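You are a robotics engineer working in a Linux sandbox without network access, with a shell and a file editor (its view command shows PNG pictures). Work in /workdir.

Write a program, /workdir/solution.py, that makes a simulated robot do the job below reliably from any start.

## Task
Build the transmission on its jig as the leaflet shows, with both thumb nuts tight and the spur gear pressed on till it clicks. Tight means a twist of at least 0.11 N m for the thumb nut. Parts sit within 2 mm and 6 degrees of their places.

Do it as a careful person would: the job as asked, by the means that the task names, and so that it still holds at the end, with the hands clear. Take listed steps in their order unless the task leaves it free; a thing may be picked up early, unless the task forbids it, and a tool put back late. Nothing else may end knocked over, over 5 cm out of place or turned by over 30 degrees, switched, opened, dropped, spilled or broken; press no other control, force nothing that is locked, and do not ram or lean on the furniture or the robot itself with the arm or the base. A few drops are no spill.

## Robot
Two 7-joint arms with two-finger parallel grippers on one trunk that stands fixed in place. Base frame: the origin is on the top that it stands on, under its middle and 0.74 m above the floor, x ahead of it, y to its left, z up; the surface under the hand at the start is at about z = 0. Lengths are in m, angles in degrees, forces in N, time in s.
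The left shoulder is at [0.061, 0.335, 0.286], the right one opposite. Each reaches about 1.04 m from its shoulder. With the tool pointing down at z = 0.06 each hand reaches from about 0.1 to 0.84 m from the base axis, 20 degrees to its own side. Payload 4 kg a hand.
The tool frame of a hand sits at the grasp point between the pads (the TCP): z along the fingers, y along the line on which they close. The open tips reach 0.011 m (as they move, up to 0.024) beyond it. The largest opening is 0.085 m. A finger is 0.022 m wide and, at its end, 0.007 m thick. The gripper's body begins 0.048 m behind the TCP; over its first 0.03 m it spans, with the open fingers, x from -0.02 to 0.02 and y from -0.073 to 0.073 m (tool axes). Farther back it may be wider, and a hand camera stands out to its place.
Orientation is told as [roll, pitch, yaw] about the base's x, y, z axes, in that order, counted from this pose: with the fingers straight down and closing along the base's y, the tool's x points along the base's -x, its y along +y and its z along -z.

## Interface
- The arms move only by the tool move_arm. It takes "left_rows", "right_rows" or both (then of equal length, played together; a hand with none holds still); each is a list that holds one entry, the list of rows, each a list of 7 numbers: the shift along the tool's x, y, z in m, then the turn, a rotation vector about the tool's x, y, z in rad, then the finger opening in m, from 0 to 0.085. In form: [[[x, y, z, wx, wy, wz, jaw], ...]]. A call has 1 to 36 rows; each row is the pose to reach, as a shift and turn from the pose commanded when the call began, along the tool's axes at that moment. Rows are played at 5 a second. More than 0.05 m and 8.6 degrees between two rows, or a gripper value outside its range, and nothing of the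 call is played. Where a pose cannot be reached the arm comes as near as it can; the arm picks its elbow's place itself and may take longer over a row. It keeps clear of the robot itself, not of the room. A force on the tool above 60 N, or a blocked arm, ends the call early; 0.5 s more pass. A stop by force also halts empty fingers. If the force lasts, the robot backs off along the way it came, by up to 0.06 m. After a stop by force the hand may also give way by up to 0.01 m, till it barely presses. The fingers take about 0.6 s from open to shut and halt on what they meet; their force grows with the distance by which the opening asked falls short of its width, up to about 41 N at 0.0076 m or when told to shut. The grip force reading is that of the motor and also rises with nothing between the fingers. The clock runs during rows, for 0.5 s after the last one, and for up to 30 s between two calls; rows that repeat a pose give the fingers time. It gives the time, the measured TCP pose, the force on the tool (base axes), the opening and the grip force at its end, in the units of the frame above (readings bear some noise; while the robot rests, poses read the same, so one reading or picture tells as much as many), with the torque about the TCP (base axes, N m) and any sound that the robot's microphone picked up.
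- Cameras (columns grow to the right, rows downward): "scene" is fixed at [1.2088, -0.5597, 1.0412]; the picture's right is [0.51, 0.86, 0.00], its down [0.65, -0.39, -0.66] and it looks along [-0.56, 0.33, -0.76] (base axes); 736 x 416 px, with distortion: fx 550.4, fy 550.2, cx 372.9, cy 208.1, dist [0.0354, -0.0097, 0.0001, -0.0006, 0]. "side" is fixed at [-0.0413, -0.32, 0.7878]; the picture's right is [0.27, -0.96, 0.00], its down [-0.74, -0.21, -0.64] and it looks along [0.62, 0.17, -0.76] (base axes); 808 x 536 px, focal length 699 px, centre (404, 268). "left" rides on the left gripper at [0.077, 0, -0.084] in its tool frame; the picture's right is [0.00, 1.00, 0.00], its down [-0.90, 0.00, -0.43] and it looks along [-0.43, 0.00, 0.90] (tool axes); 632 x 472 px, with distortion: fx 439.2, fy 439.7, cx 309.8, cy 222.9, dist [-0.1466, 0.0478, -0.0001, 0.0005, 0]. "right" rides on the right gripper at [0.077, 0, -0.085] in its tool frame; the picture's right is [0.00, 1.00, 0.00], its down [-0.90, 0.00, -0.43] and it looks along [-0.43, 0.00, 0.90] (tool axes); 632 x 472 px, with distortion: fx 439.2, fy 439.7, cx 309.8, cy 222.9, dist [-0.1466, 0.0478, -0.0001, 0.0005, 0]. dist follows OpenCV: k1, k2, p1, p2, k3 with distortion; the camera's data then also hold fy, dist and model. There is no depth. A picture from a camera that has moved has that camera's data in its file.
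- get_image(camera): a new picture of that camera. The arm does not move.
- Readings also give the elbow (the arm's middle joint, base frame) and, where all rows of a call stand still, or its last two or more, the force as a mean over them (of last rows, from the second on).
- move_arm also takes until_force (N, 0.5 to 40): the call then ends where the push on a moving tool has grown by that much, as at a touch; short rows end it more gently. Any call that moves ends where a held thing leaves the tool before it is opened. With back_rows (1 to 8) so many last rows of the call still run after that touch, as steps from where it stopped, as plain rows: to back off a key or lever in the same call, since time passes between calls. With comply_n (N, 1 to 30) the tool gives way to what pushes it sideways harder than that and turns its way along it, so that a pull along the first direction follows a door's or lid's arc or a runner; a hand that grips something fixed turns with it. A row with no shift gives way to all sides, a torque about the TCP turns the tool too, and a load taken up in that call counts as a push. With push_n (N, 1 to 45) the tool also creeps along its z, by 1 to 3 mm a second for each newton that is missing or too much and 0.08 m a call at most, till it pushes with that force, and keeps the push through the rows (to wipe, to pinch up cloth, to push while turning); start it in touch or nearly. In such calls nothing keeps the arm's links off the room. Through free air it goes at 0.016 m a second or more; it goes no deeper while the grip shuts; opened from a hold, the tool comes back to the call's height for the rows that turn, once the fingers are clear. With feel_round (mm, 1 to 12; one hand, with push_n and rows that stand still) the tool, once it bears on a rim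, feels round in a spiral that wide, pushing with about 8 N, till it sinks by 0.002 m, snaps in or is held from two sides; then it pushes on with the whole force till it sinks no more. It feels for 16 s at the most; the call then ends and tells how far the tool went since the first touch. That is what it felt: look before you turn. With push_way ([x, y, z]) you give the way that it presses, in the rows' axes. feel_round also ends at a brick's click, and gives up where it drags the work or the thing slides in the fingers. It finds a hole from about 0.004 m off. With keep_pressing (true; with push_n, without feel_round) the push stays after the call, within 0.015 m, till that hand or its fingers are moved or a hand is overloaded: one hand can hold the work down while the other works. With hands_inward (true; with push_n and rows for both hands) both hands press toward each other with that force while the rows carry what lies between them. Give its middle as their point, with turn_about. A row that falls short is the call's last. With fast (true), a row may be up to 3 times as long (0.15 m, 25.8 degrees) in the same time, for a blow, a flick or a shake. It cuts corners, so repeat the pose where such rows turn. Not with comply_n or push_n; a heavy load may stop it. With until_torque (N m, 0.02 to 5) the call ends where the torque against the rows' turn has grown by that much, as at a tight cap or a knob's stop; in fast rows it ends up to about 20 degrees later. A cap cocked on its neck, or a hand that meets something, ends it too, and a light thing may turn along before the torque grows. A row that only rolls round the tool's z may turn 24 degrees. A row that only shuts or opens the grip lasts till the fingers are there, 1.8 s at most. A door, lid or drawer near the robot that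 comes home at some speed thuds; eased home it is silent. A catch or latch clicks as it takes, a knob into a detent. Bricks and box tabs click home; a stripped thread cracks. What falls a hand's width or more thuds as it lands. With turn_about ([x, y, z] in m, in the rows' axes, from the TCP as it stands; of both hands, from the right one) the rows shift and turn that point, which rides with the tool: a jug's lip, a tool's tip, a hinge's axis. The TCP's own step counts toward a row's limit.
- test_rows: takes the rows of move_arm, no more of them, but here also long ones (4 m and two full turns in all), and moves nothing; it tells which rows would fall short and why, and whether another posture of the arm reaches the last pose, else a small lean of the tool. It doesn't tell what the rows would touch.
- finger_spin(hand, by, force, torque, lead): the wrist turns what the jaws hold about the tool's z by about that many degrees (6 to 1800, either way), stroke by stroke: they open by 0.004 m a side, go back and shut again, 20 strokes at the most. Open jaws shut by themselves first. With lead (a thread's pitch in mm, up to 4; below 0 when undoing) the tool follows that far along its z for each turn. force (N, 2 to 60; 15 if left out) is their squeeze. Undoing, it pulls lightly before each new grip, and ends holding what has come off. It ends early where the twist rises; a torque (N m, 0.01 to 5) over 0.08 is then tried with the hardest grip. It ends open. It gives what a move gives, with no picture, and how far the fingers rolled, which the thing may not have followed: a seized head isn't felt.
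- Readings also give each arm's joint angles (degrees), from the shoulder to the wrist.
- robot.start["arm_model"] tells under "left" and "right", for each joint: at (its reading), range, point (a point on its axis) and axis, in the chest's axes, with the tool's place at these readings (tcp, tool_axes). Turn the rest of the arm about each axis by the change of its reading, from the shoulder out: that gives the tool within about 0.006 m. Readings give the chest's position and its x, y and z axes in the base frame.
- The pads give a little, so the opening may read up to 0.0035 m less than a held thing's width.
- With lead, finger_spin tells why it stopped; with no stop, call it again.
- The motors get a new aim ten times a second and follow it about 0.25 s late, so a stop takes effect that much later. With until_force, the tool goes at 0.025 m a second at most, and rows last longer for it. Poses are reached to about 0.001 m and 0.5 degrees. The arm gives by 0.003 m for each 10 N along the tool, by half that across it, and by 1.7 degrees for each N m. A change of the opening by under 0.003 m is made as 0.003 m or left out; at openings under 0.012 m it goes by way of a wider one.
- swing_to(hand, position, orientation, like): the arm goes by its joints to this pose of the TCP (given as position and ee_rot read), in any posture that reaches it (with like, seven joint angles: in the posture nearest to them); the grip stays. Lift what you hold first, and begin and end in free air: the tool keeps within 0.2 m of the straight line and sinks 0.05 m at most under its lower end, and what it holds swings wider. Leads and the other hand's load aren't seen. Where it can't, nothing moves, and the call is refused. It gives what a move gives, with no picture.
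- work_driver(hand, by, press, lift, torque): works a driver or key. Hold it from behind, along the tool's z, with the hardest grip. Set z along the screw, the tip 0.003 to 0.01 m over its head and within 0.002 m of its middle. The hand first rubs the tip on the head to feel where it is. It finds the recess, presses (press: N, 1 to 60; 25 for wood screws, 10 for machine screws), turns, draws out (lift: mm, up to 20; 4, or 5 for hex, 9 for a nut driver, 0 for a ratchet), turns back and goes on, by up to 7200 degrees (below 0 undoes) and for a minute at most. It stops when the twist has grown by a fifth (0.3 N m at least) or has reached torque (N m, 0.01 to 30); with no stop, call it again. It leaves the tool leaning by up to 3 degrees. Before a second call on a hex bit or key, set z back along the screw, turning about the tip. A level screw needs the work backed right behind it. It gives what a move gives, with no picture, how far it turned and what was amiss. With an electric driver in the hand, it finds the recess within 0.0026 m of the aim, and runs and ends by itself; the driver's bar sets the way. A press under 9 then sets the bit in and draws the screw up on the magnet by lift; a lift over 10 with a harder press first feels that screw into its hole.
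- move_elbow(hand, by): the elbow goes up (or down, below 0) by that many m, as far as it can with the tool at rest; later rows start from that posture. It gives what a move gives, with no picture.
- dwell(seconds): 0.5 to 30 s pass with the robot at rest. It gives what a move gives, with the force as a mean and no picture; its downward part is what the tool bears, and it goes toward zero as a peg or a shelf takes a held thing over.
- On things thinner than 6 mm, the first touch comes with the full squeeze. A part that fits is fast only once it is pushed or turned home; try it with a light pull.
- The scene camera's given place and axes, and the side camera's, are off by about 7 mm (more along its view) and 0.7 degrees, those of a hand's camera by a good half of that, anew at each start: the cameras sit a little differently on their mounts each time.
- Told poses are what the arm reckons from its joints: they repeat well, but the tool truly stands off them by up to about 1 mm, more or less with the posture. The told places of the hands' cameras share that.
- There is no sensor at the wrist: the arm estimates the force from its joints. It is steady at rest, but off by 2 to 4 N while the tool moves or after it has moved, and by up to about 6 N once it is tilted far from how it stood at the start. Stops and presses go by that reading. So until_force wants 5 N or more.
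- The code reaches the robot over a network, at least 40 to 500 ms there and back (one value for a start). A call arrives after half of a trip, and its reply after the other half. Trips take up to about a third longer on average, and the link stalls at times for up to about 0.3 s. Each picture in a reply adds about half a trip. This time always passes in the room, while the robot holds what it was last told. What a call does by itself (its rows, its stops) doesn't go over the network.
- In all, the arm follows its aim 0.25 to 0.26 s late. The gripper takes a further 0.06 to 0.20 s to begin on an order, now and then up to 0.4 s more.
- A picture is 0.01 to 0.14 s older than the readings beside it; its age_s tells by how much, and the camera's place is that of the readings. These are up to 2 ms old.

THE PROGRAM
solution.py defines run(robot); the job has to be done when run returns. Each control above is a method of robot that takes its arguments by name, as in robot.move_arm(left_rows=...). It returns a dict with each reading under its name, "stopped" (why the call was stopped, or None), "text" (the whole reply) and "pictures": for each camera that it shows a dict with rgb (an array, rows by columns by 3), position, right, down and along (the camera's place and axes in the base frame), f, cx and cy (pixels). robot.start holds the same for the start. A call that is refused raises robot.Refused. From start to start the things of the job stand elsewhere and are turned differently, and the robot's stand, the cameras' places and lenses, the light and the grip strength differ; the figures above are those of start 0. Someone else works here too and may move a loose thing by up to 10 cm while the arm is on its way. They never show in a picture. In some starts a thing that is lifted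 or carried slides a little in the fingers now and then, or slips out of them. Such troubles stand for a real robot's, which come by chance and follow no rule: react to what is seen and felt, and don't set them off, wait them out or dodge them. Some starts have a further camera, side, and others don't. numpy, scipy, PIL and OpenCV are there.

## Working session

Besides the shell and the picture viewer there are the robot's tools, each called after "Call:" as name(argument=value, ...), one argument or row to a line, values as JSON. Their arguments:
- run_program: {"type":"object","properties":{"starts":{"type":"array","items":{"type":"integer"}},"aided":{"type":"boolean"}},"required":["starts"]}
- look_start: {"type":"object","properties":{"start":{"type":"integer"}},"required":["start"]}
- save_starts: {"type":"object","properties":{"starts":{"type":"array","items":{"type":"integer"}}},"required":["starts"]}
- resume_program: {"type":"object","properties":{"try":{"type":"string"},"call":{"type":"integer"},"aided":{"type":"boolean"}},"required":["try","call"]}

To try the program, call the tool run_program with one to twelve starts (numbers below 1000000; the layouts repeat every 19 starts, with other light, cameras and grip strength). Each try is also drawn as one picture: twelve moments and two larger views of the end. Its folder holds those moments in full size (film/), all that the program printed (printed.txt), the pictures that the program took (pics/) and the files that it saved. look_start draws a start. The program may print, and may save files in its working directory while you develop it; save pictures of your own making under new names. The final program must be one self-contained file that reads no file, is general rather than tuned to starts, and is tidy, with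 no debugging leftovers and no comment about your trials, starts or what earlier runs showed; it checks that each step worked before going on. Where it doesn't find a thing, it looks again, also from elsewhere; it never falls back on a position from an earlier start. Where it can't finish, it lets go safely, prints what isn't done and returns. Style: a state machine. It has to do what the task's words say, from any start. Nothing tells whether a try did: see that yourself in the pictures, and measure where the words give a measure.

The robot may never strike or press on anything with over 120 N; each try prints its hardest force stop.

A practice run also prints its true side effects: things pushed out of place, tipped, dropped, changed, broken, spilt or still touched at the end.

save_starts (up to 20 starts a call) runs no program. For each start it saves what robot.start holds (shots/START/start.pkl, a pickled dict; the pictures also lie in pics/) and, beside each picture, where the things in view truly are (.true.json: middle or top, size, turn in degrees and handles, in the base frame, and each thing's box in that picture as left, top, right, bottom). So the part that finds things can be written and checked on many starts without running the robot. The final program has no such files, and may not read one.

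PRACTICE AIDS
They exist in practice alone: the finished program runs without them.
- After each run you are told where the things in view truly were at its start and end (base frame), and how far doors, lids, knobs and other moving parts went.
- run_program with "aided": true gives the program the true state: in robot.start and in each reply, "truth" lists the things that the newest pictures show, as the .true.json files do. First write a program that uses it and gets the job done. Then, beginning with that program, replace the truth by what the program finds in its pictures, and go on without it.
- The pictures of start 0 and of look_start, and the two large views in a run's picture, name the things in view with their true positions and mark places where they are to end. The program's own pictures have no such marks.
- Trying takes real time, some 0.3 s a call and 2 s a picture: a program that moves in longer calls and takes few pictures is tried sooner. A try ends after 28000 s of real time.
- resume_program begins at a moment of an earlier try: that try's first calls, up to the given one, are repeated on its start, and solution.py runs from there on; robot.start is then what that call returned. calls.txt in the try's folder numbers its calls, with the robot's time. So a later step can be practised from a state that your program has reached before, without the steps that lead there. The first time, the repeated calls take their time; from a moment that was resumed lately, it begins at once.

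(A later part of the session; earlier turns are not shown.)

```bash
cd /workdir && cat > tr3.sh <<'EOF'
#!/bin/bash
# tr3.sh run regex : like tr2, without poses/kept/jig lines
grep -v "^    pose\|^    kept\|^    jig\|^    view\|move_elbow\|^    stock" runs/$1/trace.txt | sed 's/ q\[.*//; s/  */ /g; s/\[ /[/g; s/ \]/]/g; s/ c[0-9]*\]/]/; s/TROUBLE Trouble/T:/; s/; the commanded.*//; s/ (right hand)//; s/\.\([] ]\)/\1/g' | cut -c1-${W:-110} | awk '/ down /{n++; last=$0; next} {if(n){print " ("n")" last; n=0} print}' | awk '/^\[/{printf "\n%s",$0; next}{printf " |%s",$0}' | grep -E "$2" | grep -v ": search$" | cut -c1-${L:-330} | head -${N:-40}
EOF
chmod +x tr3.sh; N=70 ./tr3.sh 024_start1 "idler|top shaft"
```

```text
[301 t691] idler gear: choose | grasp [369 -207 54 -0 0 180] 8.00 24.00 -1 0.00
[303 t697] idler gear: inspect | seen [-1.51 -0.28 0] 0.01 0.77
[305 t699] idler gear: pick
[311 t710] idler gear: bring | INJECT 15 18 [555 -71 128] | T: not in the fingers, which read 0.0 mm
[314 t716] idler gear: recover | check [0.09 -0.48 0.25] 0.37 0.38 0.06 | check [-0.04 -0.67 7.98] 0.19 0.56 0.56
[325 t730] idler gear: press | (6) down [-0.03 -0.64 -3.56] [-1.3 0.3 0.5] | pressed -3.56 [0.4 0.5 -0.2]  | T: the part does not go home
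[337 t750] idler gear: recover | check [0.15 -0.4 0.27] 0.70 0.46 0.18 | check [0.03 -0.71 7.63] 0.74 0.61 0.61
[348 t764] idler gear: press | (7) down [0.18 0.14 -5.59] [0 0.3 0.7] | pressed -5.59 [1.4 0.7 0.3]  | T: the part does not go home
[361 t785] idler gear: recover | check [0.51 -0.22 2.95] 0.21 0.43 0.00 | check [-0.57 -0.69 8.28] 0.40 0.59 0.59
[372 t800] idler gear: press | (7) down [0.04 0.15 -4.89] [-0.3 0.5 0.3] | pressed -4.89 [1.5 0 0]  | T: the part does not go home
[385 t821] idler gear: recover | check [0.49 0 4.84] 0.36 0.45 0.14 | check [-0.66 -0.65 8.32] 0.18 0.60 0.60
[432 t884] idler gear: study | located idler gear [558 -76 49] [554.68 -74.36 49.55] 49.14 0.76
[445 t916] idler gear: choose | grasp [559 -57 80 -21 5 -103] 8.00 24.00 0 59.70
[447 t949] idler gear: inspect | seen [0.19 1.36 0.02] 49.14 0.84
[449 t951] idler gear: pick
[455 t962] idler gear: set_down | (4) down [0.85 0.63 0.56] [-0.3 -0.8 3] | stood [684 -40 53 28 -5 -100] [0.95 0.63 0.56] 0.00
[465 t979] idler gear: choose | grasp [686 -28 54 0 -0 -100] 8.00 24.00 -1 1.13
[467 t982] idler gear: inspect | seen [1.38 -1.82 0] 0.02 0.82
[469 t983] idler gear: pick
[475 t994] idler gear: bring
[477 t998] idler gear: offer | slid 0.00 | (6) down [0.02 -0.05 -0.29] [-1.6 -0.5 4.6] | height 25.71
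[491 t1019] idler gear: check | check [0.56 0.53 2.33] 0.70 0.75 0.75
[495 t1022] top shaft: choose | grasp [449 36 55 0 0 180] 9.90 25.90 -1 0.01
[497 t1026] top shaft: inspect | seen [-2.09 0.76 0] 0.04 0.77
[499 t1027] top shaft: pick
[505 t1039] top shaft: bring | INJECT 11 15 [579 -71 150] | T: not in the fingers, which read 0.0 mm
[508 t1045] top shaft: recover | check [-0.76 -0.84 6.51] 0.32 0.60 0.00 | check [0.34 0.52 -0.43] 0.85 0.63 0.19
[555 t1108] top shaft: study | located top shaft [582 -68 41] [574.82 -57.71 51.86] 75.86 0.78
[568 t1159] top shaft: choose | grasp [573 -38 76 -26 3 -62] 9.90 17.90 0 97.85
[570 t1192] top shaft: inspect | seen [0.59 -0.03 -0.01] 75.85 0.83
[572 t1194] top shaft: choose | grasp [569 -42 78 -33 -12 -69] 9.90 17.90 0 94.89
[574 t1226] top shaft: inspect | seen [0 0.6 0] 75.85 0.00 | located top shaft [575.41 -57.74 49] [574.86 -57.33 52.28] 75.10 0.11 | T: the part is not where it was
[590 t1261] top shaft: recover | check [0.15 0.71 5.5] 0.53 0.53 0.00 | check [0.33 0.65 -0.84] 1.19 0.62 0.12
[638 t1363] top shaft: study | located top shaft [582 -68 41] [574.54 -57.74 51.37] 76.73 0.73
[651 t1414] top shaft: choose | grasp [572 -38 75 -27 3 118] 9.90 17.90 0 101.72
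[653 t1448] top shaft: inspect | seen [4.02 4.37 0] 76.74 0.50 | located top shaft [574.54 -57.74 49] [580.12 -44.53 37.94] 0.02 0.00 | T: the part is not where it was
[668 t1475] top shaft: recover | check [0.71 0.61 6.48] 0.67 0.58 0.00 | check [0.41 0.46 -0.44] 0.74 0.68 0.05
[716 t1575] top shaft: study | located top shaft [582 -68 41] [574.51 -57.68 51.9] 76.10 0.78
[729 t1625] top shaft: choose | grasp [572 -38 76 -27 3 118] 9.90 17.90 0 99.73
[731 t1659] top shaft: inspect | seen [4.24 4.2 0] 76.11 0.55 | located top shaft [574.51 -57.68 49] [571.12 -42.74 37.9] 0.07 0.00 | T: the part is not where it was
[746 t1682] top shaft: recover | check [0.63 0.46 6.28] 0.41 0.57 0.00 | check [0.3 0.66 -1.24] 1.08 0.64 0.25
[794 t1770] top shaft: study | located top shaft [582 -68 41] [574.63 -57.72 51.86] 76.23 0.77
[807 t1818] top shaft: choose | grasp [572 -38 76 -27 3 118] 9.90 17.90 0 99.47
[809 t1852] top shaft: inspect | seen [4.19 3.22 -0.03] 76.23 0.54 | located top shaft [574.63 -57.72 49] [564.61 -41.25 37.88] 0.03 0.00 | T: the part is not where it was
[824 t1874] top shaft: recover | check [0.71 -0.01 6.3] 0.27 0.55 0.00 | check [0.35 0.59 -0.58] 1.01 0.59 0.13
[872 t1961] top shaft: study | located top shaft [582 -68 41] [574.54 -57.77 51.71] 75.56 0.76
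[885 t2010] top shaft: choose | grasp [576 -44 78 -26 3 -62] 9.90 17.90 0 88.60
[887 t2043] top shaft: inspect | seen [0.71 0.47 0] 75.55 0.86
[889 t2045] top shaft: choose | grasp [569 -41 78 -32 -12 -69] 9.90 17.90 0 93.17
[891 t2077] top shaft: inspect | seen [0 -0.6 0] 75.55 0.00 | located top shaft [575.25 -57.3 49] [574.63 -57.49 52.29] 75.00 0.09 | T: the part is not where it was
[907 t2107] top shaft: recover | check [0.14 0.57 5.67] 0.54 0.59 0.00 | check [0.48 0.5 -0.73] 0.91 0.61 0.15
[955 t2188] top shaft: study | located top shaft [582 -68 41] [574.46 -57.55 51.8] 76.08 0.75
[968 t2237] top shaft: choose | grasp [572 -38 76 -27 3 -62] 9.90 17.90 0 99.29
[970 t2270] top shaft: inspect | seen [1.07 -0.69 0] 76.08 0.76
[972 t2272] top shaft: pick
[978 t2298] top shaft: set_down | (6) down [0.27 -0.09 -1.39] [-1.8 0.6 4.3] | stood [666 -215 54 52 9 -80] [0.37 0.01 -1.29] 0.00
[990 t2317] top shaft: choose | grasp [662 -196 55 0 -0 -82] 9.90 25.90 -1 2.13
[992 t2321] top shaft: inspect | seen [0.06 -0.24 0] 0.01 0.88
[994 t2322] top shaft: pick
[1000 t2333] top shaft: bring
[1002 t2337] top shaft: offer | slid 0.00 | (6) down [0.08 0.01 -0.43] [-2.1 -0.4 6.3] | height 25.87
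[1016 t2356] top shaft: check | check [0.41 -0.14 0.57] 0.14 0.75 0.75
```

```bash
cd /workdir && ls && wc -l src/*.py dev/*.py && cat build.py && free -m
```

```text
ba.py
ba9.pkl
build.py
cal.pkl
col.pkl
core.py
data.py
dev
ed.py
fall.py
geo.py
lib0.py
mont.py
pics
runs
rv.py
shots
solution.py
src
start0
starts.txt
t1.py
t2.py
t3.py
t_a.py
t_cal.py
t_chk.py
t_col.py
t_dbg.py
t_drift.py
t_edge.py
t_find.py
t_lead.py
t_nom.py
t_plan.py
t_route.py
t_slide.py
t_study.py
t_tr.py
t_true.py
t_v.py
t_v2.py
t_views.py
tr.sh
tr2.sh
tr3.sh
v
   82 src/a_geometry.py
  160 src/b_arm.py
  230 src/c_shapes.py
  236 src/d_vision.py
  264 src/e_scene.py
  227 src/f_plan.py
  520 src/g_job.py
   33 dev/collect.py
   34 dev/drop.py
   85 dev/rec.py
   19 dev/slip.py
   15 dev/t_img.py
   10 dev/t_rows.py
   13 dev/t_settle.py
   15 dev/x1.py
   11 dev/x_base.py
 1954 total
import sys,glob
parts=sorted(glob.glob('src/*.py'))
txt=''.join(open(p).read() for p in parts)
open('core.py','w').write(txt)
for t in sys.argv[1:]: txt+='\n\n'+open(t).read()
open('solution.py','w').write(txt)
print(len(txt.split('\n')),'lines')
               total        used        free      shared  buff/cache   available
Mem:            3984         324        3716          13         135        3660
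Swap:              0           0           0
```

```bash
cd /workdir && cat src/a_geometry.py src/b_arm.py src/c_shapes.py
```

```text
"""Builds the transmission on its jig with the right arm and its hand camera.

Lengths are in mm, angles in degrees; poses are 4 x 4 matrices in the base frame.
"""
from dataclasses import dataclass
from functools import lru_cache
from itertools import islice, product

import cv2
import numpy as np
from scipy.ndimage import gaussian_filter1d, maximum_filter, minimum_filter
from scipy.optimize import least_squares
from scipy.spatial.transform import Rotation

# ---------------------------------------------------------------- geometry

UP = np.array([0.0, 0.0, 1.0])
FINGERS_DOWN = np.diag([-1.0, 1.0, -1.0])


def unit(v):
    return v / np.maximum(np.linalg.norm(v, axis=-1, keepdims=True), 1e-9)


def turn(vector):
    return Rotation.from_rotvec(vector, degrees=True).as_matrix()


def frame(position=(0, 0, 0), axes=np.eye(3)):
    position = np.asarray(position, float)
    pose = np.zeros(np.broadcast_shapes(position.shape[:-1], axes.shape[:-2]) + (4, 4))
    pose[..., :3, :3], pose[..., :3, 3], pose[..., 3, 3] = axes, position, 1
    return pose


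def flat(x=0, y=0, z=0, yaw=0):
    return frame((x, y, z), turn(UP * yaw))


def inverse(pose):
    return np.linalg.inv(pose)


def carry(pose, points):
    """The points (n x 3) of a frame, or of a stack of frames, in its parent frame."""
    return points @ np.swapaxes(pose[..., :3, :3], -1, -2) + pose[..., None, :3, 3]


def halfway(a, b):
    rotation = Rotation.from_matrix(np.array([a[:3, :3], b[:3, :3]])).mean()
    return frame((a[:3, 3] + b[:3, 3]) / 2, rotation.as_matrix())


def angle_between(a, b):
    return np.degrees(np.arccos(np.clip(np.sum(unit(a) * unit(b), -1), -1, 1)))


def swing(a, b):
    """The shortest rotation vector that takes direction a to direction b."""
    return unit(np.cross(a, b)) * angle_between(a, b)


def heading(v):
    return np.degrees(np.arctan2(v[..., 1], v[..., 0]))


def wrap(angle):
    return (angle + 180) % 360 - 180


def tool_pose(stance):
    """A stance is x, y, z, the lean about x and y, and the yaw of the tool."""
    stance = np.asarray(stance, float)
    lean = turn(stance[..., 3:6] * [1, 1, 0])
    return frame(stance[..., :3], lean @ turn(stance[..., 5:6] * UP) @ FINGERS_DOWN)


def stance_of(pose):
    lean = swing(-UP, pose[:3, 2])
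    yaw = heading((turn(-lean) @ pose[:3, :3] @ FINGERS_DOWN)[:, 0])
    return np.r_[pose[:3, 3], lean[:2], yaw]


# ---------------------------------------------------------------- the arm

SHOULDER = np.array([60.0, -335.0, 286.0])
UPPER_ARM, FOREARM, HAND = 421.0, 314.0, 310.0
HOME = np.array([420.0, -200.0, 280.0, 0.0, 0.0, 0.0])
HOME_JOINTS = [-10, 25, -30, 90, 15, 75, 140]
OPEN = 85.0


class Trouble(Exception):
    """A step did not go as planned."""


def overhang(gap):
    """How far the finger tips reach beyond the TCP at this opening."""
    return np.sqrt(56.0 ** 2 - (gap / 2 - 6.3) ** 2) - 31.7


def posture(poses):
    """Stretch, forearm twist, wrist bend and wrist roll at tool poses, with the elbow up."""
    x, y, z, tcp = (poses[..., :3, k] for k in range(4))
    span = tcp - HAND * z - SHOULDER
    stretch = np.linalg.norm(span, axis=-1, keepdims=True)
    out = span / stretch
    along = (UPPER_ARM ** 2 - FOREARM ** 2 + stretch ** 2) / (2 * stretch)
    rise = np.sqrt(np.maximum(UPPER_ARM ** 2 - along ** 2, 0))
    forearm = unit(span - along * out - rise * unit(UP - out * out[..., 2:]))
    twist = angle_between(np.cross(UP, out), np.cross(forearm, z))
    roll = wrap(np.degrees(np.arctan2(np.sum(forearm * y, -1), np.sum(forearm * x, -1))) - 10)
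    return stretch[..., 0], twist, angle_between(forearm, z), roll


def in_reach(poses, spare=0.0):
    """Whether the arm reaches these poses; spare (0 to 1) keeps it off its limits."""
    stretch, twist, bend, roll = posture(poses)
    return ((stretch > 265 + 20 * spare) & (stretch < 722 - 10 * spare) & (twist < 140 - 20 * spare)
            & (bend > 8 + 7 * spare) & (bend < 114 - 6 * spare) & (np.abs(roll) < 172 - 22 * spare))


def between(stances, step=40.0, lean=7.5):
    """Stances along straight legs through the given ones, close enough to be rows."""
    path = []
    for a, b in zip(stances[:-1], stances[1:]):
        d = b - a
        count = max(np.linalg.norm(d[:3]) / step, np.linalg.norm(d[3:]) / lean)
        path += list(np.linspace(a, b, int(np.ceil(count - 1e-6)) + 1)[1:])
    return np.array(path or stances[-1:])


class Arm:
    """One arm, commanded in the base frame.

    aim is the pose from which rows count. It is drawn toward the readings after each move,
    so that the next one makes up for the error of the last.
    """

    def __init__(self, robot, side):
        self.robot, self.side = robot, side
        self.reply = robot.start
        self.aim = self.pose
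        self.jaw = min(self.gap, OPEN)
        self.heard = ""

    def reading(self, name):
        return np.array(self.reply[f"{self.side}_{name}"], float)

    @property
    def pose(self):
        axes = Rotation.from_euler("xyz", self.reading("ee_rot"), degrees=True).as_matrix()
        return frame(self.reading("position") * 1000, axes @ FINGERS_DOWN)

    @property
    def gap(self):
        return float(self.reading("finger_gap")) * 1000

    @property
    def force(self):
        return self.reading("ft_force")

    @property
    def roll(self):
        return self.reading("joint angles")[6]

    @property
    def why(self):
        return (self.reply["stopped"] or "out of reach").split(";")[0]

    def note(self, reply):
        self.reply = reply
        self.heard += reply.get("heard", "")

    def rows(self, poses, jaw):
        steps = inverse(self.aim) @ poses
        turns = Rotation.from_matrix(steps[:, :3, :3]).as_rotvec()
        for k in range(1, len(turns)):
            if np.linalg.norm(turns[k] - turns[k - 1]) > np.pi:
                turns[k] -= 2 * np.pi * unit(turns[k])
        return np.c_[steps[:, :3, 3] / 1000, turns, np.full(len(poses), jaw / 1000)].tolist()

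    def can_play(self, poses, then=()):
        """Whether the robot finds the poses, and then some more, in reach."""
        poses = np.array([*poses[np.linspace(0, len(poses) - 1, min(len(poses), 30)).astype(int)], *then])
        return "fall short" not in self.robot.test_rows(**{f"{self.side}_rows": [self.rows(poses, self.jaw)]})["text"]

    def play(self, poses, jaw=None, **options):
        """Moves through the poses; tells whether the last one was reached."""
        self.jaw = self.jaw if jaw is None else float(np.clip(jaw, 0, OPEN))
        for first in range(0, len(poses), 20):
            leg, start = poses[first:first + 20], self.aim
            rows = {f"{self.side}_rows": [self.rows(leg, self.jaw)]}
            self.note(self.robot.move_arm(**rows, **options))
            if self.reply["stopped"] or "out of reach" in self.reply["text"]:
                self.aim = self.pose
                if "on the row's line" in self.reply["text"]:
                    way = unit(leg[-1][:3, 3] - start[:3, 3])
                    gone = way @ (self.pose[:3, 3] - start[:3, 3])
                    self.aim = frame(start[:3, 3] + gone * way, start[:3, :3])
                return False
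            self.aim = halfway(leg[-1], self.pose)
        return True

    def move(self, goal, jaw=None, step=40.0, **options):
        """Moves straight to a pose, turning the short way."""
        start, end = stance_of(self.aim), stance_of(goal)
        end[5] = start[5] + wrap(end[5] - start[5])
        return self.play(tool_pose(between([start, end], step)), jaw, **options)

    def shift(self, by, **options):
        return self.move(frame(by) @ self.aim, **options)

    def bear_down(self, target, limit, step=2.5):
        """Steps down over a target position till the push passes the limit, and keeps that push straight.

        After each step it yields how far the tool is above the target and how far it sank.
        """
        idle, push, off = self.force, np.zeros(3), self.pose[:3, 3] - target
        while push[2] < limit and off[2] > -3:
            aside = np.clip(0.015 * np.clip(push[2], 0, 10) * push - 0.7 * off, -1.5, 1.5)
            goal, before = frame([*aside[:2], -step]) @ self.aim, off[2]
            if not self.play(np.array([goal, goal])):
                return
            self.aim, push, off = goal, self.force - idle, self.pose[:3, 3] - target
            LOG.append(("down", off, push))
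            yield off[2], before - off[2]

    def relax(self):
        """Takes the push off."""
        self.move(frame(self.pose[:3, 3], self.aim[:3, :3]), step=8)

    def set_jaw(self, jaw):
        self.play(self.aim[None], jaw)

    def call(self, control, **arguments):
        self.note(getattr(self.robot, control)(hand=self.side, **arguments))
        self.aim = self.pose

    def rest(self):
        self.note(self.robot.dwell(seconds=0.5))


# ---------------------------------------------------------------- shapes


@dataclass
class Solid:
    """An upright prism: a disc, drawn out by length along x and by width to either side.

    edges names those that show in pictures: t the top rim, b the bottom rim, s the sides.
    """
    r: float
    z0: float
    z1: float
    edges: str = ""
    paint: str = ""
    x: float = 0.0
    y: float = 0.0
    length: float = 0.0
    width: float = 0.0
    taper: float = 0.0
    hole: bool = False
    inset: float = 0.25

    def distance(self, p):
        along, across = p[..., 0] - self.x, np.maximum(np.abs(p[..., 1] - self.y) - self.width, 0)
        slope = self.taper / self.length if self.taper else 0.0
        s = np.clip(along - across * slope / np.sqrt(1 - slope ** 2), 0, self.length)
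        side = np.hypot(along - s, across) - self.r + s * slope
        end = np.maximum(self.z0 - p[..., 2], p[..., 2] - self.z1) - 0.5 * self.hole
        return np.where((side > 0) & (end > 0), np.hypot(side, end), np.maximum(side, end))

    def rim(self, z, inset=0.0, spacing=2.0):
        """Points and tangents round the outline at height z."""
        angle = np.radians(np.arange(0.5, 361))
        out = np.c_[np.cos(angle), np.sin(angle)]
        far = self.length * out[:, :1] > self.taper
        outline = (out * (self.r - self.taper * far - inset) + [self.x, self.y]
                   + np.c_[far * self.length, np.sign(out[:, 1]) * self.width])
        run = np.r_[0, np.cumsum(np.linalg.norm(np.diff(outline, axis=0), axis=1))]
        at = np.linspace(0, run[-1], max(14, int(run[-1] / spacing)), endpoint=False)
        here, ahead = (np.c_[np.interp(s, run, outline[:, 0]), np.interp(s, run, outline[:, 1]), 0 * s + z]
                       for s in (at, at + 0.05))
        return here, unit(ahead - here)


class Shape:
    """A rigid thing as a list of solids and holes, with its edges and painted spots."""

    def __init__(self, name, solids, spacing=2.0):
        self.name, self.solids = name, solids
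        rims, spots = [], []
        for s in solids:
            for letter, z, up in (("t", s.z1, 1), ("b", s.z0, -1)):
                if letter in s.edges:
                    points, tangents = s.rim(z, spacing=spacing)
                    beside = points + np.cross(tangents, UP) - up * UP
                    keep = s.hole | (self.distance(beside) > 0) | (s.z1 - s.z0 < 1)
                    rims.append((points[keep], tangents[keep]))
            if s.paint:
                for z, inset in ((s.z0, s.inset), (s.z1, s.inset), ((s.z0 + s.z1) / 2, 0)):
                    points = s.rim(z, inset * s.r, 3 * spacing)[0]
                    spots += [(p, s.paint) for p in points[np.abs(self.distance(points)) < 0.3]]
        if rims:
            self.points, self.tangents = map(np.concatenate, zip(*rims))
            self.spots, self.paints = map(np.array, zip(*spots))
        self.bodies = [np.concatenate([s.rim(z, spacing=5.0)[0] for z in (s.z0, s.z1)]) for s in solids if not s.hole]
        self.hull = np.concatenate(self.bodies)
        self.centre = (self.hull.min(0) + self.hull.max(0)) / 2
        self.radius = np.linalg.norm(self.hull - self.centre, axis=1).max()

    def distance(self, p):
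        d = np.full(p.shape[:-1], np.inf)
        for s in self.solids:
            d = np.maximum(d, -s.distance(p)) if s.hole else np.minimum(d, s.distance(p))
        return d

    def edges(self, eye):
        """The rims, and the sides of the round solids as they show from the eye."""
        points, tangents = [self.points], [self.tangents]
        for s in self.solids:
            if "s" in s.edges:
                toward = eye - [s.x, s.y, eye[2]]
                half = np.degrees(np.arccos(min(1, s.r / max(np.linalg.norm(toward), 1e-6))))
                heights = np.arange(s.z0 + 1.5, s.z1 - 1, 1.5)[:, None]
                steep = np.linalg.norm(toward) < 0.2 * abs(eye[2] - s.z1)
                for side in () if steep else (-half, half):
                    points.append([s.x, s.y, 0] + s.r * turn(UP * side) @ unit(toward) + heights * UP)
                    tangents.append(np.ones_like(heights) * UP)
        return np.concatenate(points), np.concatenate(tangents)

    def hides(self, points, eye):
        """Which of the points this shape hides from the eye; both in its own frame."""
        rays = unit(eye - points)
        nearest = np.sum((self.centre - points) * rays, -1)
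        passing = np.linalg.norm(points + nearest[:, None] * rays - self.centre, axis=1) < self.radius
        steps = np.maximum(nearest[passing, None] - self.radius, 1) + np.arange(0, 2 * self.radius, 2.5)
        hidden = np.zeros(len(points), bool)
        trail = points[passing, None] + steps[..., None] * rays[passing, None]
        hidden[passing] = (self.distance(trail) < -0.2).any(axis=1)
        return hidden


IDLER_X, TOP_X, STUD_X, STUD_Y = 40.8, 65.6, 30.0, 38.0
CASE = dict(length=TOP_X, taper=14.4)

JIG = Shape("jig", [
    Solid(5, 0, 8, "t", x=-38, length=134, width=49),
    *[Solid(3.9, 8, 8.4, "t", x=x, y=y) for x in (-34, 91.8) for y in (-45, 45)],
    Solid(32.2, 14, 44, "t", "black", inset=0.05, **CASE),
    Solid(8.5, 34, 44, x=STUD_X, width=STUD_Y),
    *[Solid(5, 8, 34, x=STUD_X, y=y) for y in (-STUD_Y, STUD_Y)],
    *[Solid(2.5, 44, 69, "s", x=STUD_X, y=y) for y in (-STUD_Y, STUD_Y)],
    Solid(28.9, 34, 44, hole=True, **CASE),
    Solid(14.6, 29, 34, "t", hole=True),
    Solid(8.1, 14, 29, "t", hole=True),
    *[Solid(4.3, 26, 34, "t", x=x, hole=True) for x in (IDLER_X, TOP_X)],
], spacing=3.0)
BLOCK = Shape("gear block", [Solid(2, 0, 22, "t", "wood", x=-83, length=166, width=30, inset=3)], spacing=5.0)
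LEAFLET = Shape("leaflet", [Solid(5, -120, 3, x=-210, length=420, y=150, width=150)])

BEARING = Shape("bearing", [
    Solid(13.9, 0, 8, "tb"),
    Solid(11.7, 7.9, 8, "t", "navy", inset=0.15),
    Solid(8.2, 7.9, 8, "t"),
    Solid(6, 0, 8, "t", hole=True),
], spacing=1.5)
DIFFERENTIAL = Shape("differential gear", [
    Solid(25.8, 17.2, 29.5, "tb", "cream"),
    Solid(16.3, 29.5, 31.3, "", "cream"),
    Solid(7.8, 15.5, 17.2, "b"),
    Solid(5.6, 1.5, 15.5, "s"),
    Solid(5.6, 31.3, 56.5, "s", "black"),
    Solid(4.2, 0, 58, "tb"),
])
IDLER = Shape("idler gear", [
    Solid(14.5, 13, 24.8, "tb", "brass"),
    Solid(6.7, 8, 13, "bs"),
    Solid(6.7, 24.8, 27, "t"),
    Solid(3.9, 1.2, 8, "s"),
    Solid(3.9, 27, 38.8, "s"),
    Solid(2.6, 0, 40, "tb"),
], spacing=1.5)
TOP_SHAFT = Shape("top shaft", [
    Solid(10.5, 13, 25.4, "tbs", "steel"),
    Solid(6.7, 8, 13, "bs"),
    Solid(3.9, 1.2, 8, "s"),
    Solid(5, 25.4, 46.5, "ts"),
    Solid(3.25, 46.5, 57.8, "s"),
    Solid(2.3, 0, 59, "tb"),
], spacing=1.5)
COVER = Shape("cover", [
    Solid(32.2, 0, 14, "tb", "red", **CASE),
    Solid(8.5, 0, 14, "", "red", x=STUD_X, width=STUD_Y),
    Solid(17.5, 14, 18.6, "t"),
    Solid(14.2, 14, 18.6, "t", hole=True),
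    Solid(28.9, 0, 10, "b", hole=True, **CASE),
    Solid(7.05, 10, 14, "tb", hole=True),
    Solid(4.57, 10, 14, "tb", x=IDLER_X, hole=True),
    Solid(5.63, 10, 14, "tb", x=TOP_X, hole=True),
    *[Solid(3.05, 0, 14, "tb", x=STUD_X, y=y, hole=True) for y in (-STUD_Y, STUD_Y)],
])
NUT = Shape("thumb nut", [
    Solid(9.2, 3, 13, "tbs", "blue"),
    Solid(5.8, 0, 3, "b"),
    Solid(2.9, 0, 13, "tb", hole=True),
], spacing=1.5)
SPUR = Shape("spur gear", [
    Solid(26.7, 0, 5, "t", "white", inset=0.15),
    Solid(9, 5, 15, "t", "white"),
    Solid(3.5, 0, 15, "t", hole=True),
])


def box_points(x, y, z, spacing):
    """Points on the faces of a box given by three ranges; the first eight are its corners."""
    corners = np.stack(np.meshgrid(x, y, z), -1).reshape(-1, 3)
    ticks = [np.linspace(*r, int(np.ceil(abs(r[1] - r[0]) / spacing)) + 1) for r in (x, y, z)]
    grid = np.stack(np.meshgrid(*ticks), -1).reshape(-1, 3)
    return np.r_[corners, grid[np.isin(grid, corners).any(1) & ~np.isin(grid, corners).all(1)]]


def finger_boxes(gap):
    """The pads and links of both fingers, in the tool frame."""
    tip, inner = overhang(gap), gap / 2
    pieces = [((-11, 11), (inner, inner + 7.5), (tip - 38, tip), 4),
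              ((-13, 13), (inner + 7, inner + 15), (tip - 42, tip - 15), 7),
              ((-19, 19), (inner * 0.6, inner + 31), (-78, tip - 42), 13)]
    return [box_points(x, side * np.array(y), z, spacing) for x, y, z, spacing in pieces for side in (-1, 1)]


@lru_cache(64)
def hand_points(gap):
    body = box_points((-38, 38), (-48, 48), (-150, -70), 20)
    camera = box_points((40, 105), (-28, 28), (-125, -72), 14)
    wrist = box_points((-45, 45), (-45, 45), (-340, -150), 32)
    return np.concatenate(finger_boxes(gap) + [body, camera, wrist])


@dataclass(eq=False)
class Thing:
    """A shape at a pose."""
    shape: Shape
    pose: np.ndarray

    @property
    def centre(self):
        return carry(self.pose, self.shape.centre[None])[0]

    @property
    def tilt(self):
        return angle_between(self.pose[:3, 2], UP)

    @property
    def hull(self):
        return carry(self.pose, self.shape.hull)

    @property
    def bodies(self):
        return [carry(self.pose, body) for body in self.shape.bodies]

    def moved(self, by):
        return Thing(self.shape, frame(by) @ self.pose)

    def distance(self, points):
        return self.shape.distance(carry(inverse(self.pose), points))

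    def hides(self, points, eye):
        local = carry(inverse(self.pose), np.r_[points, [eye]])
        return self.shape.hides(local[:-1], local[-1])
```

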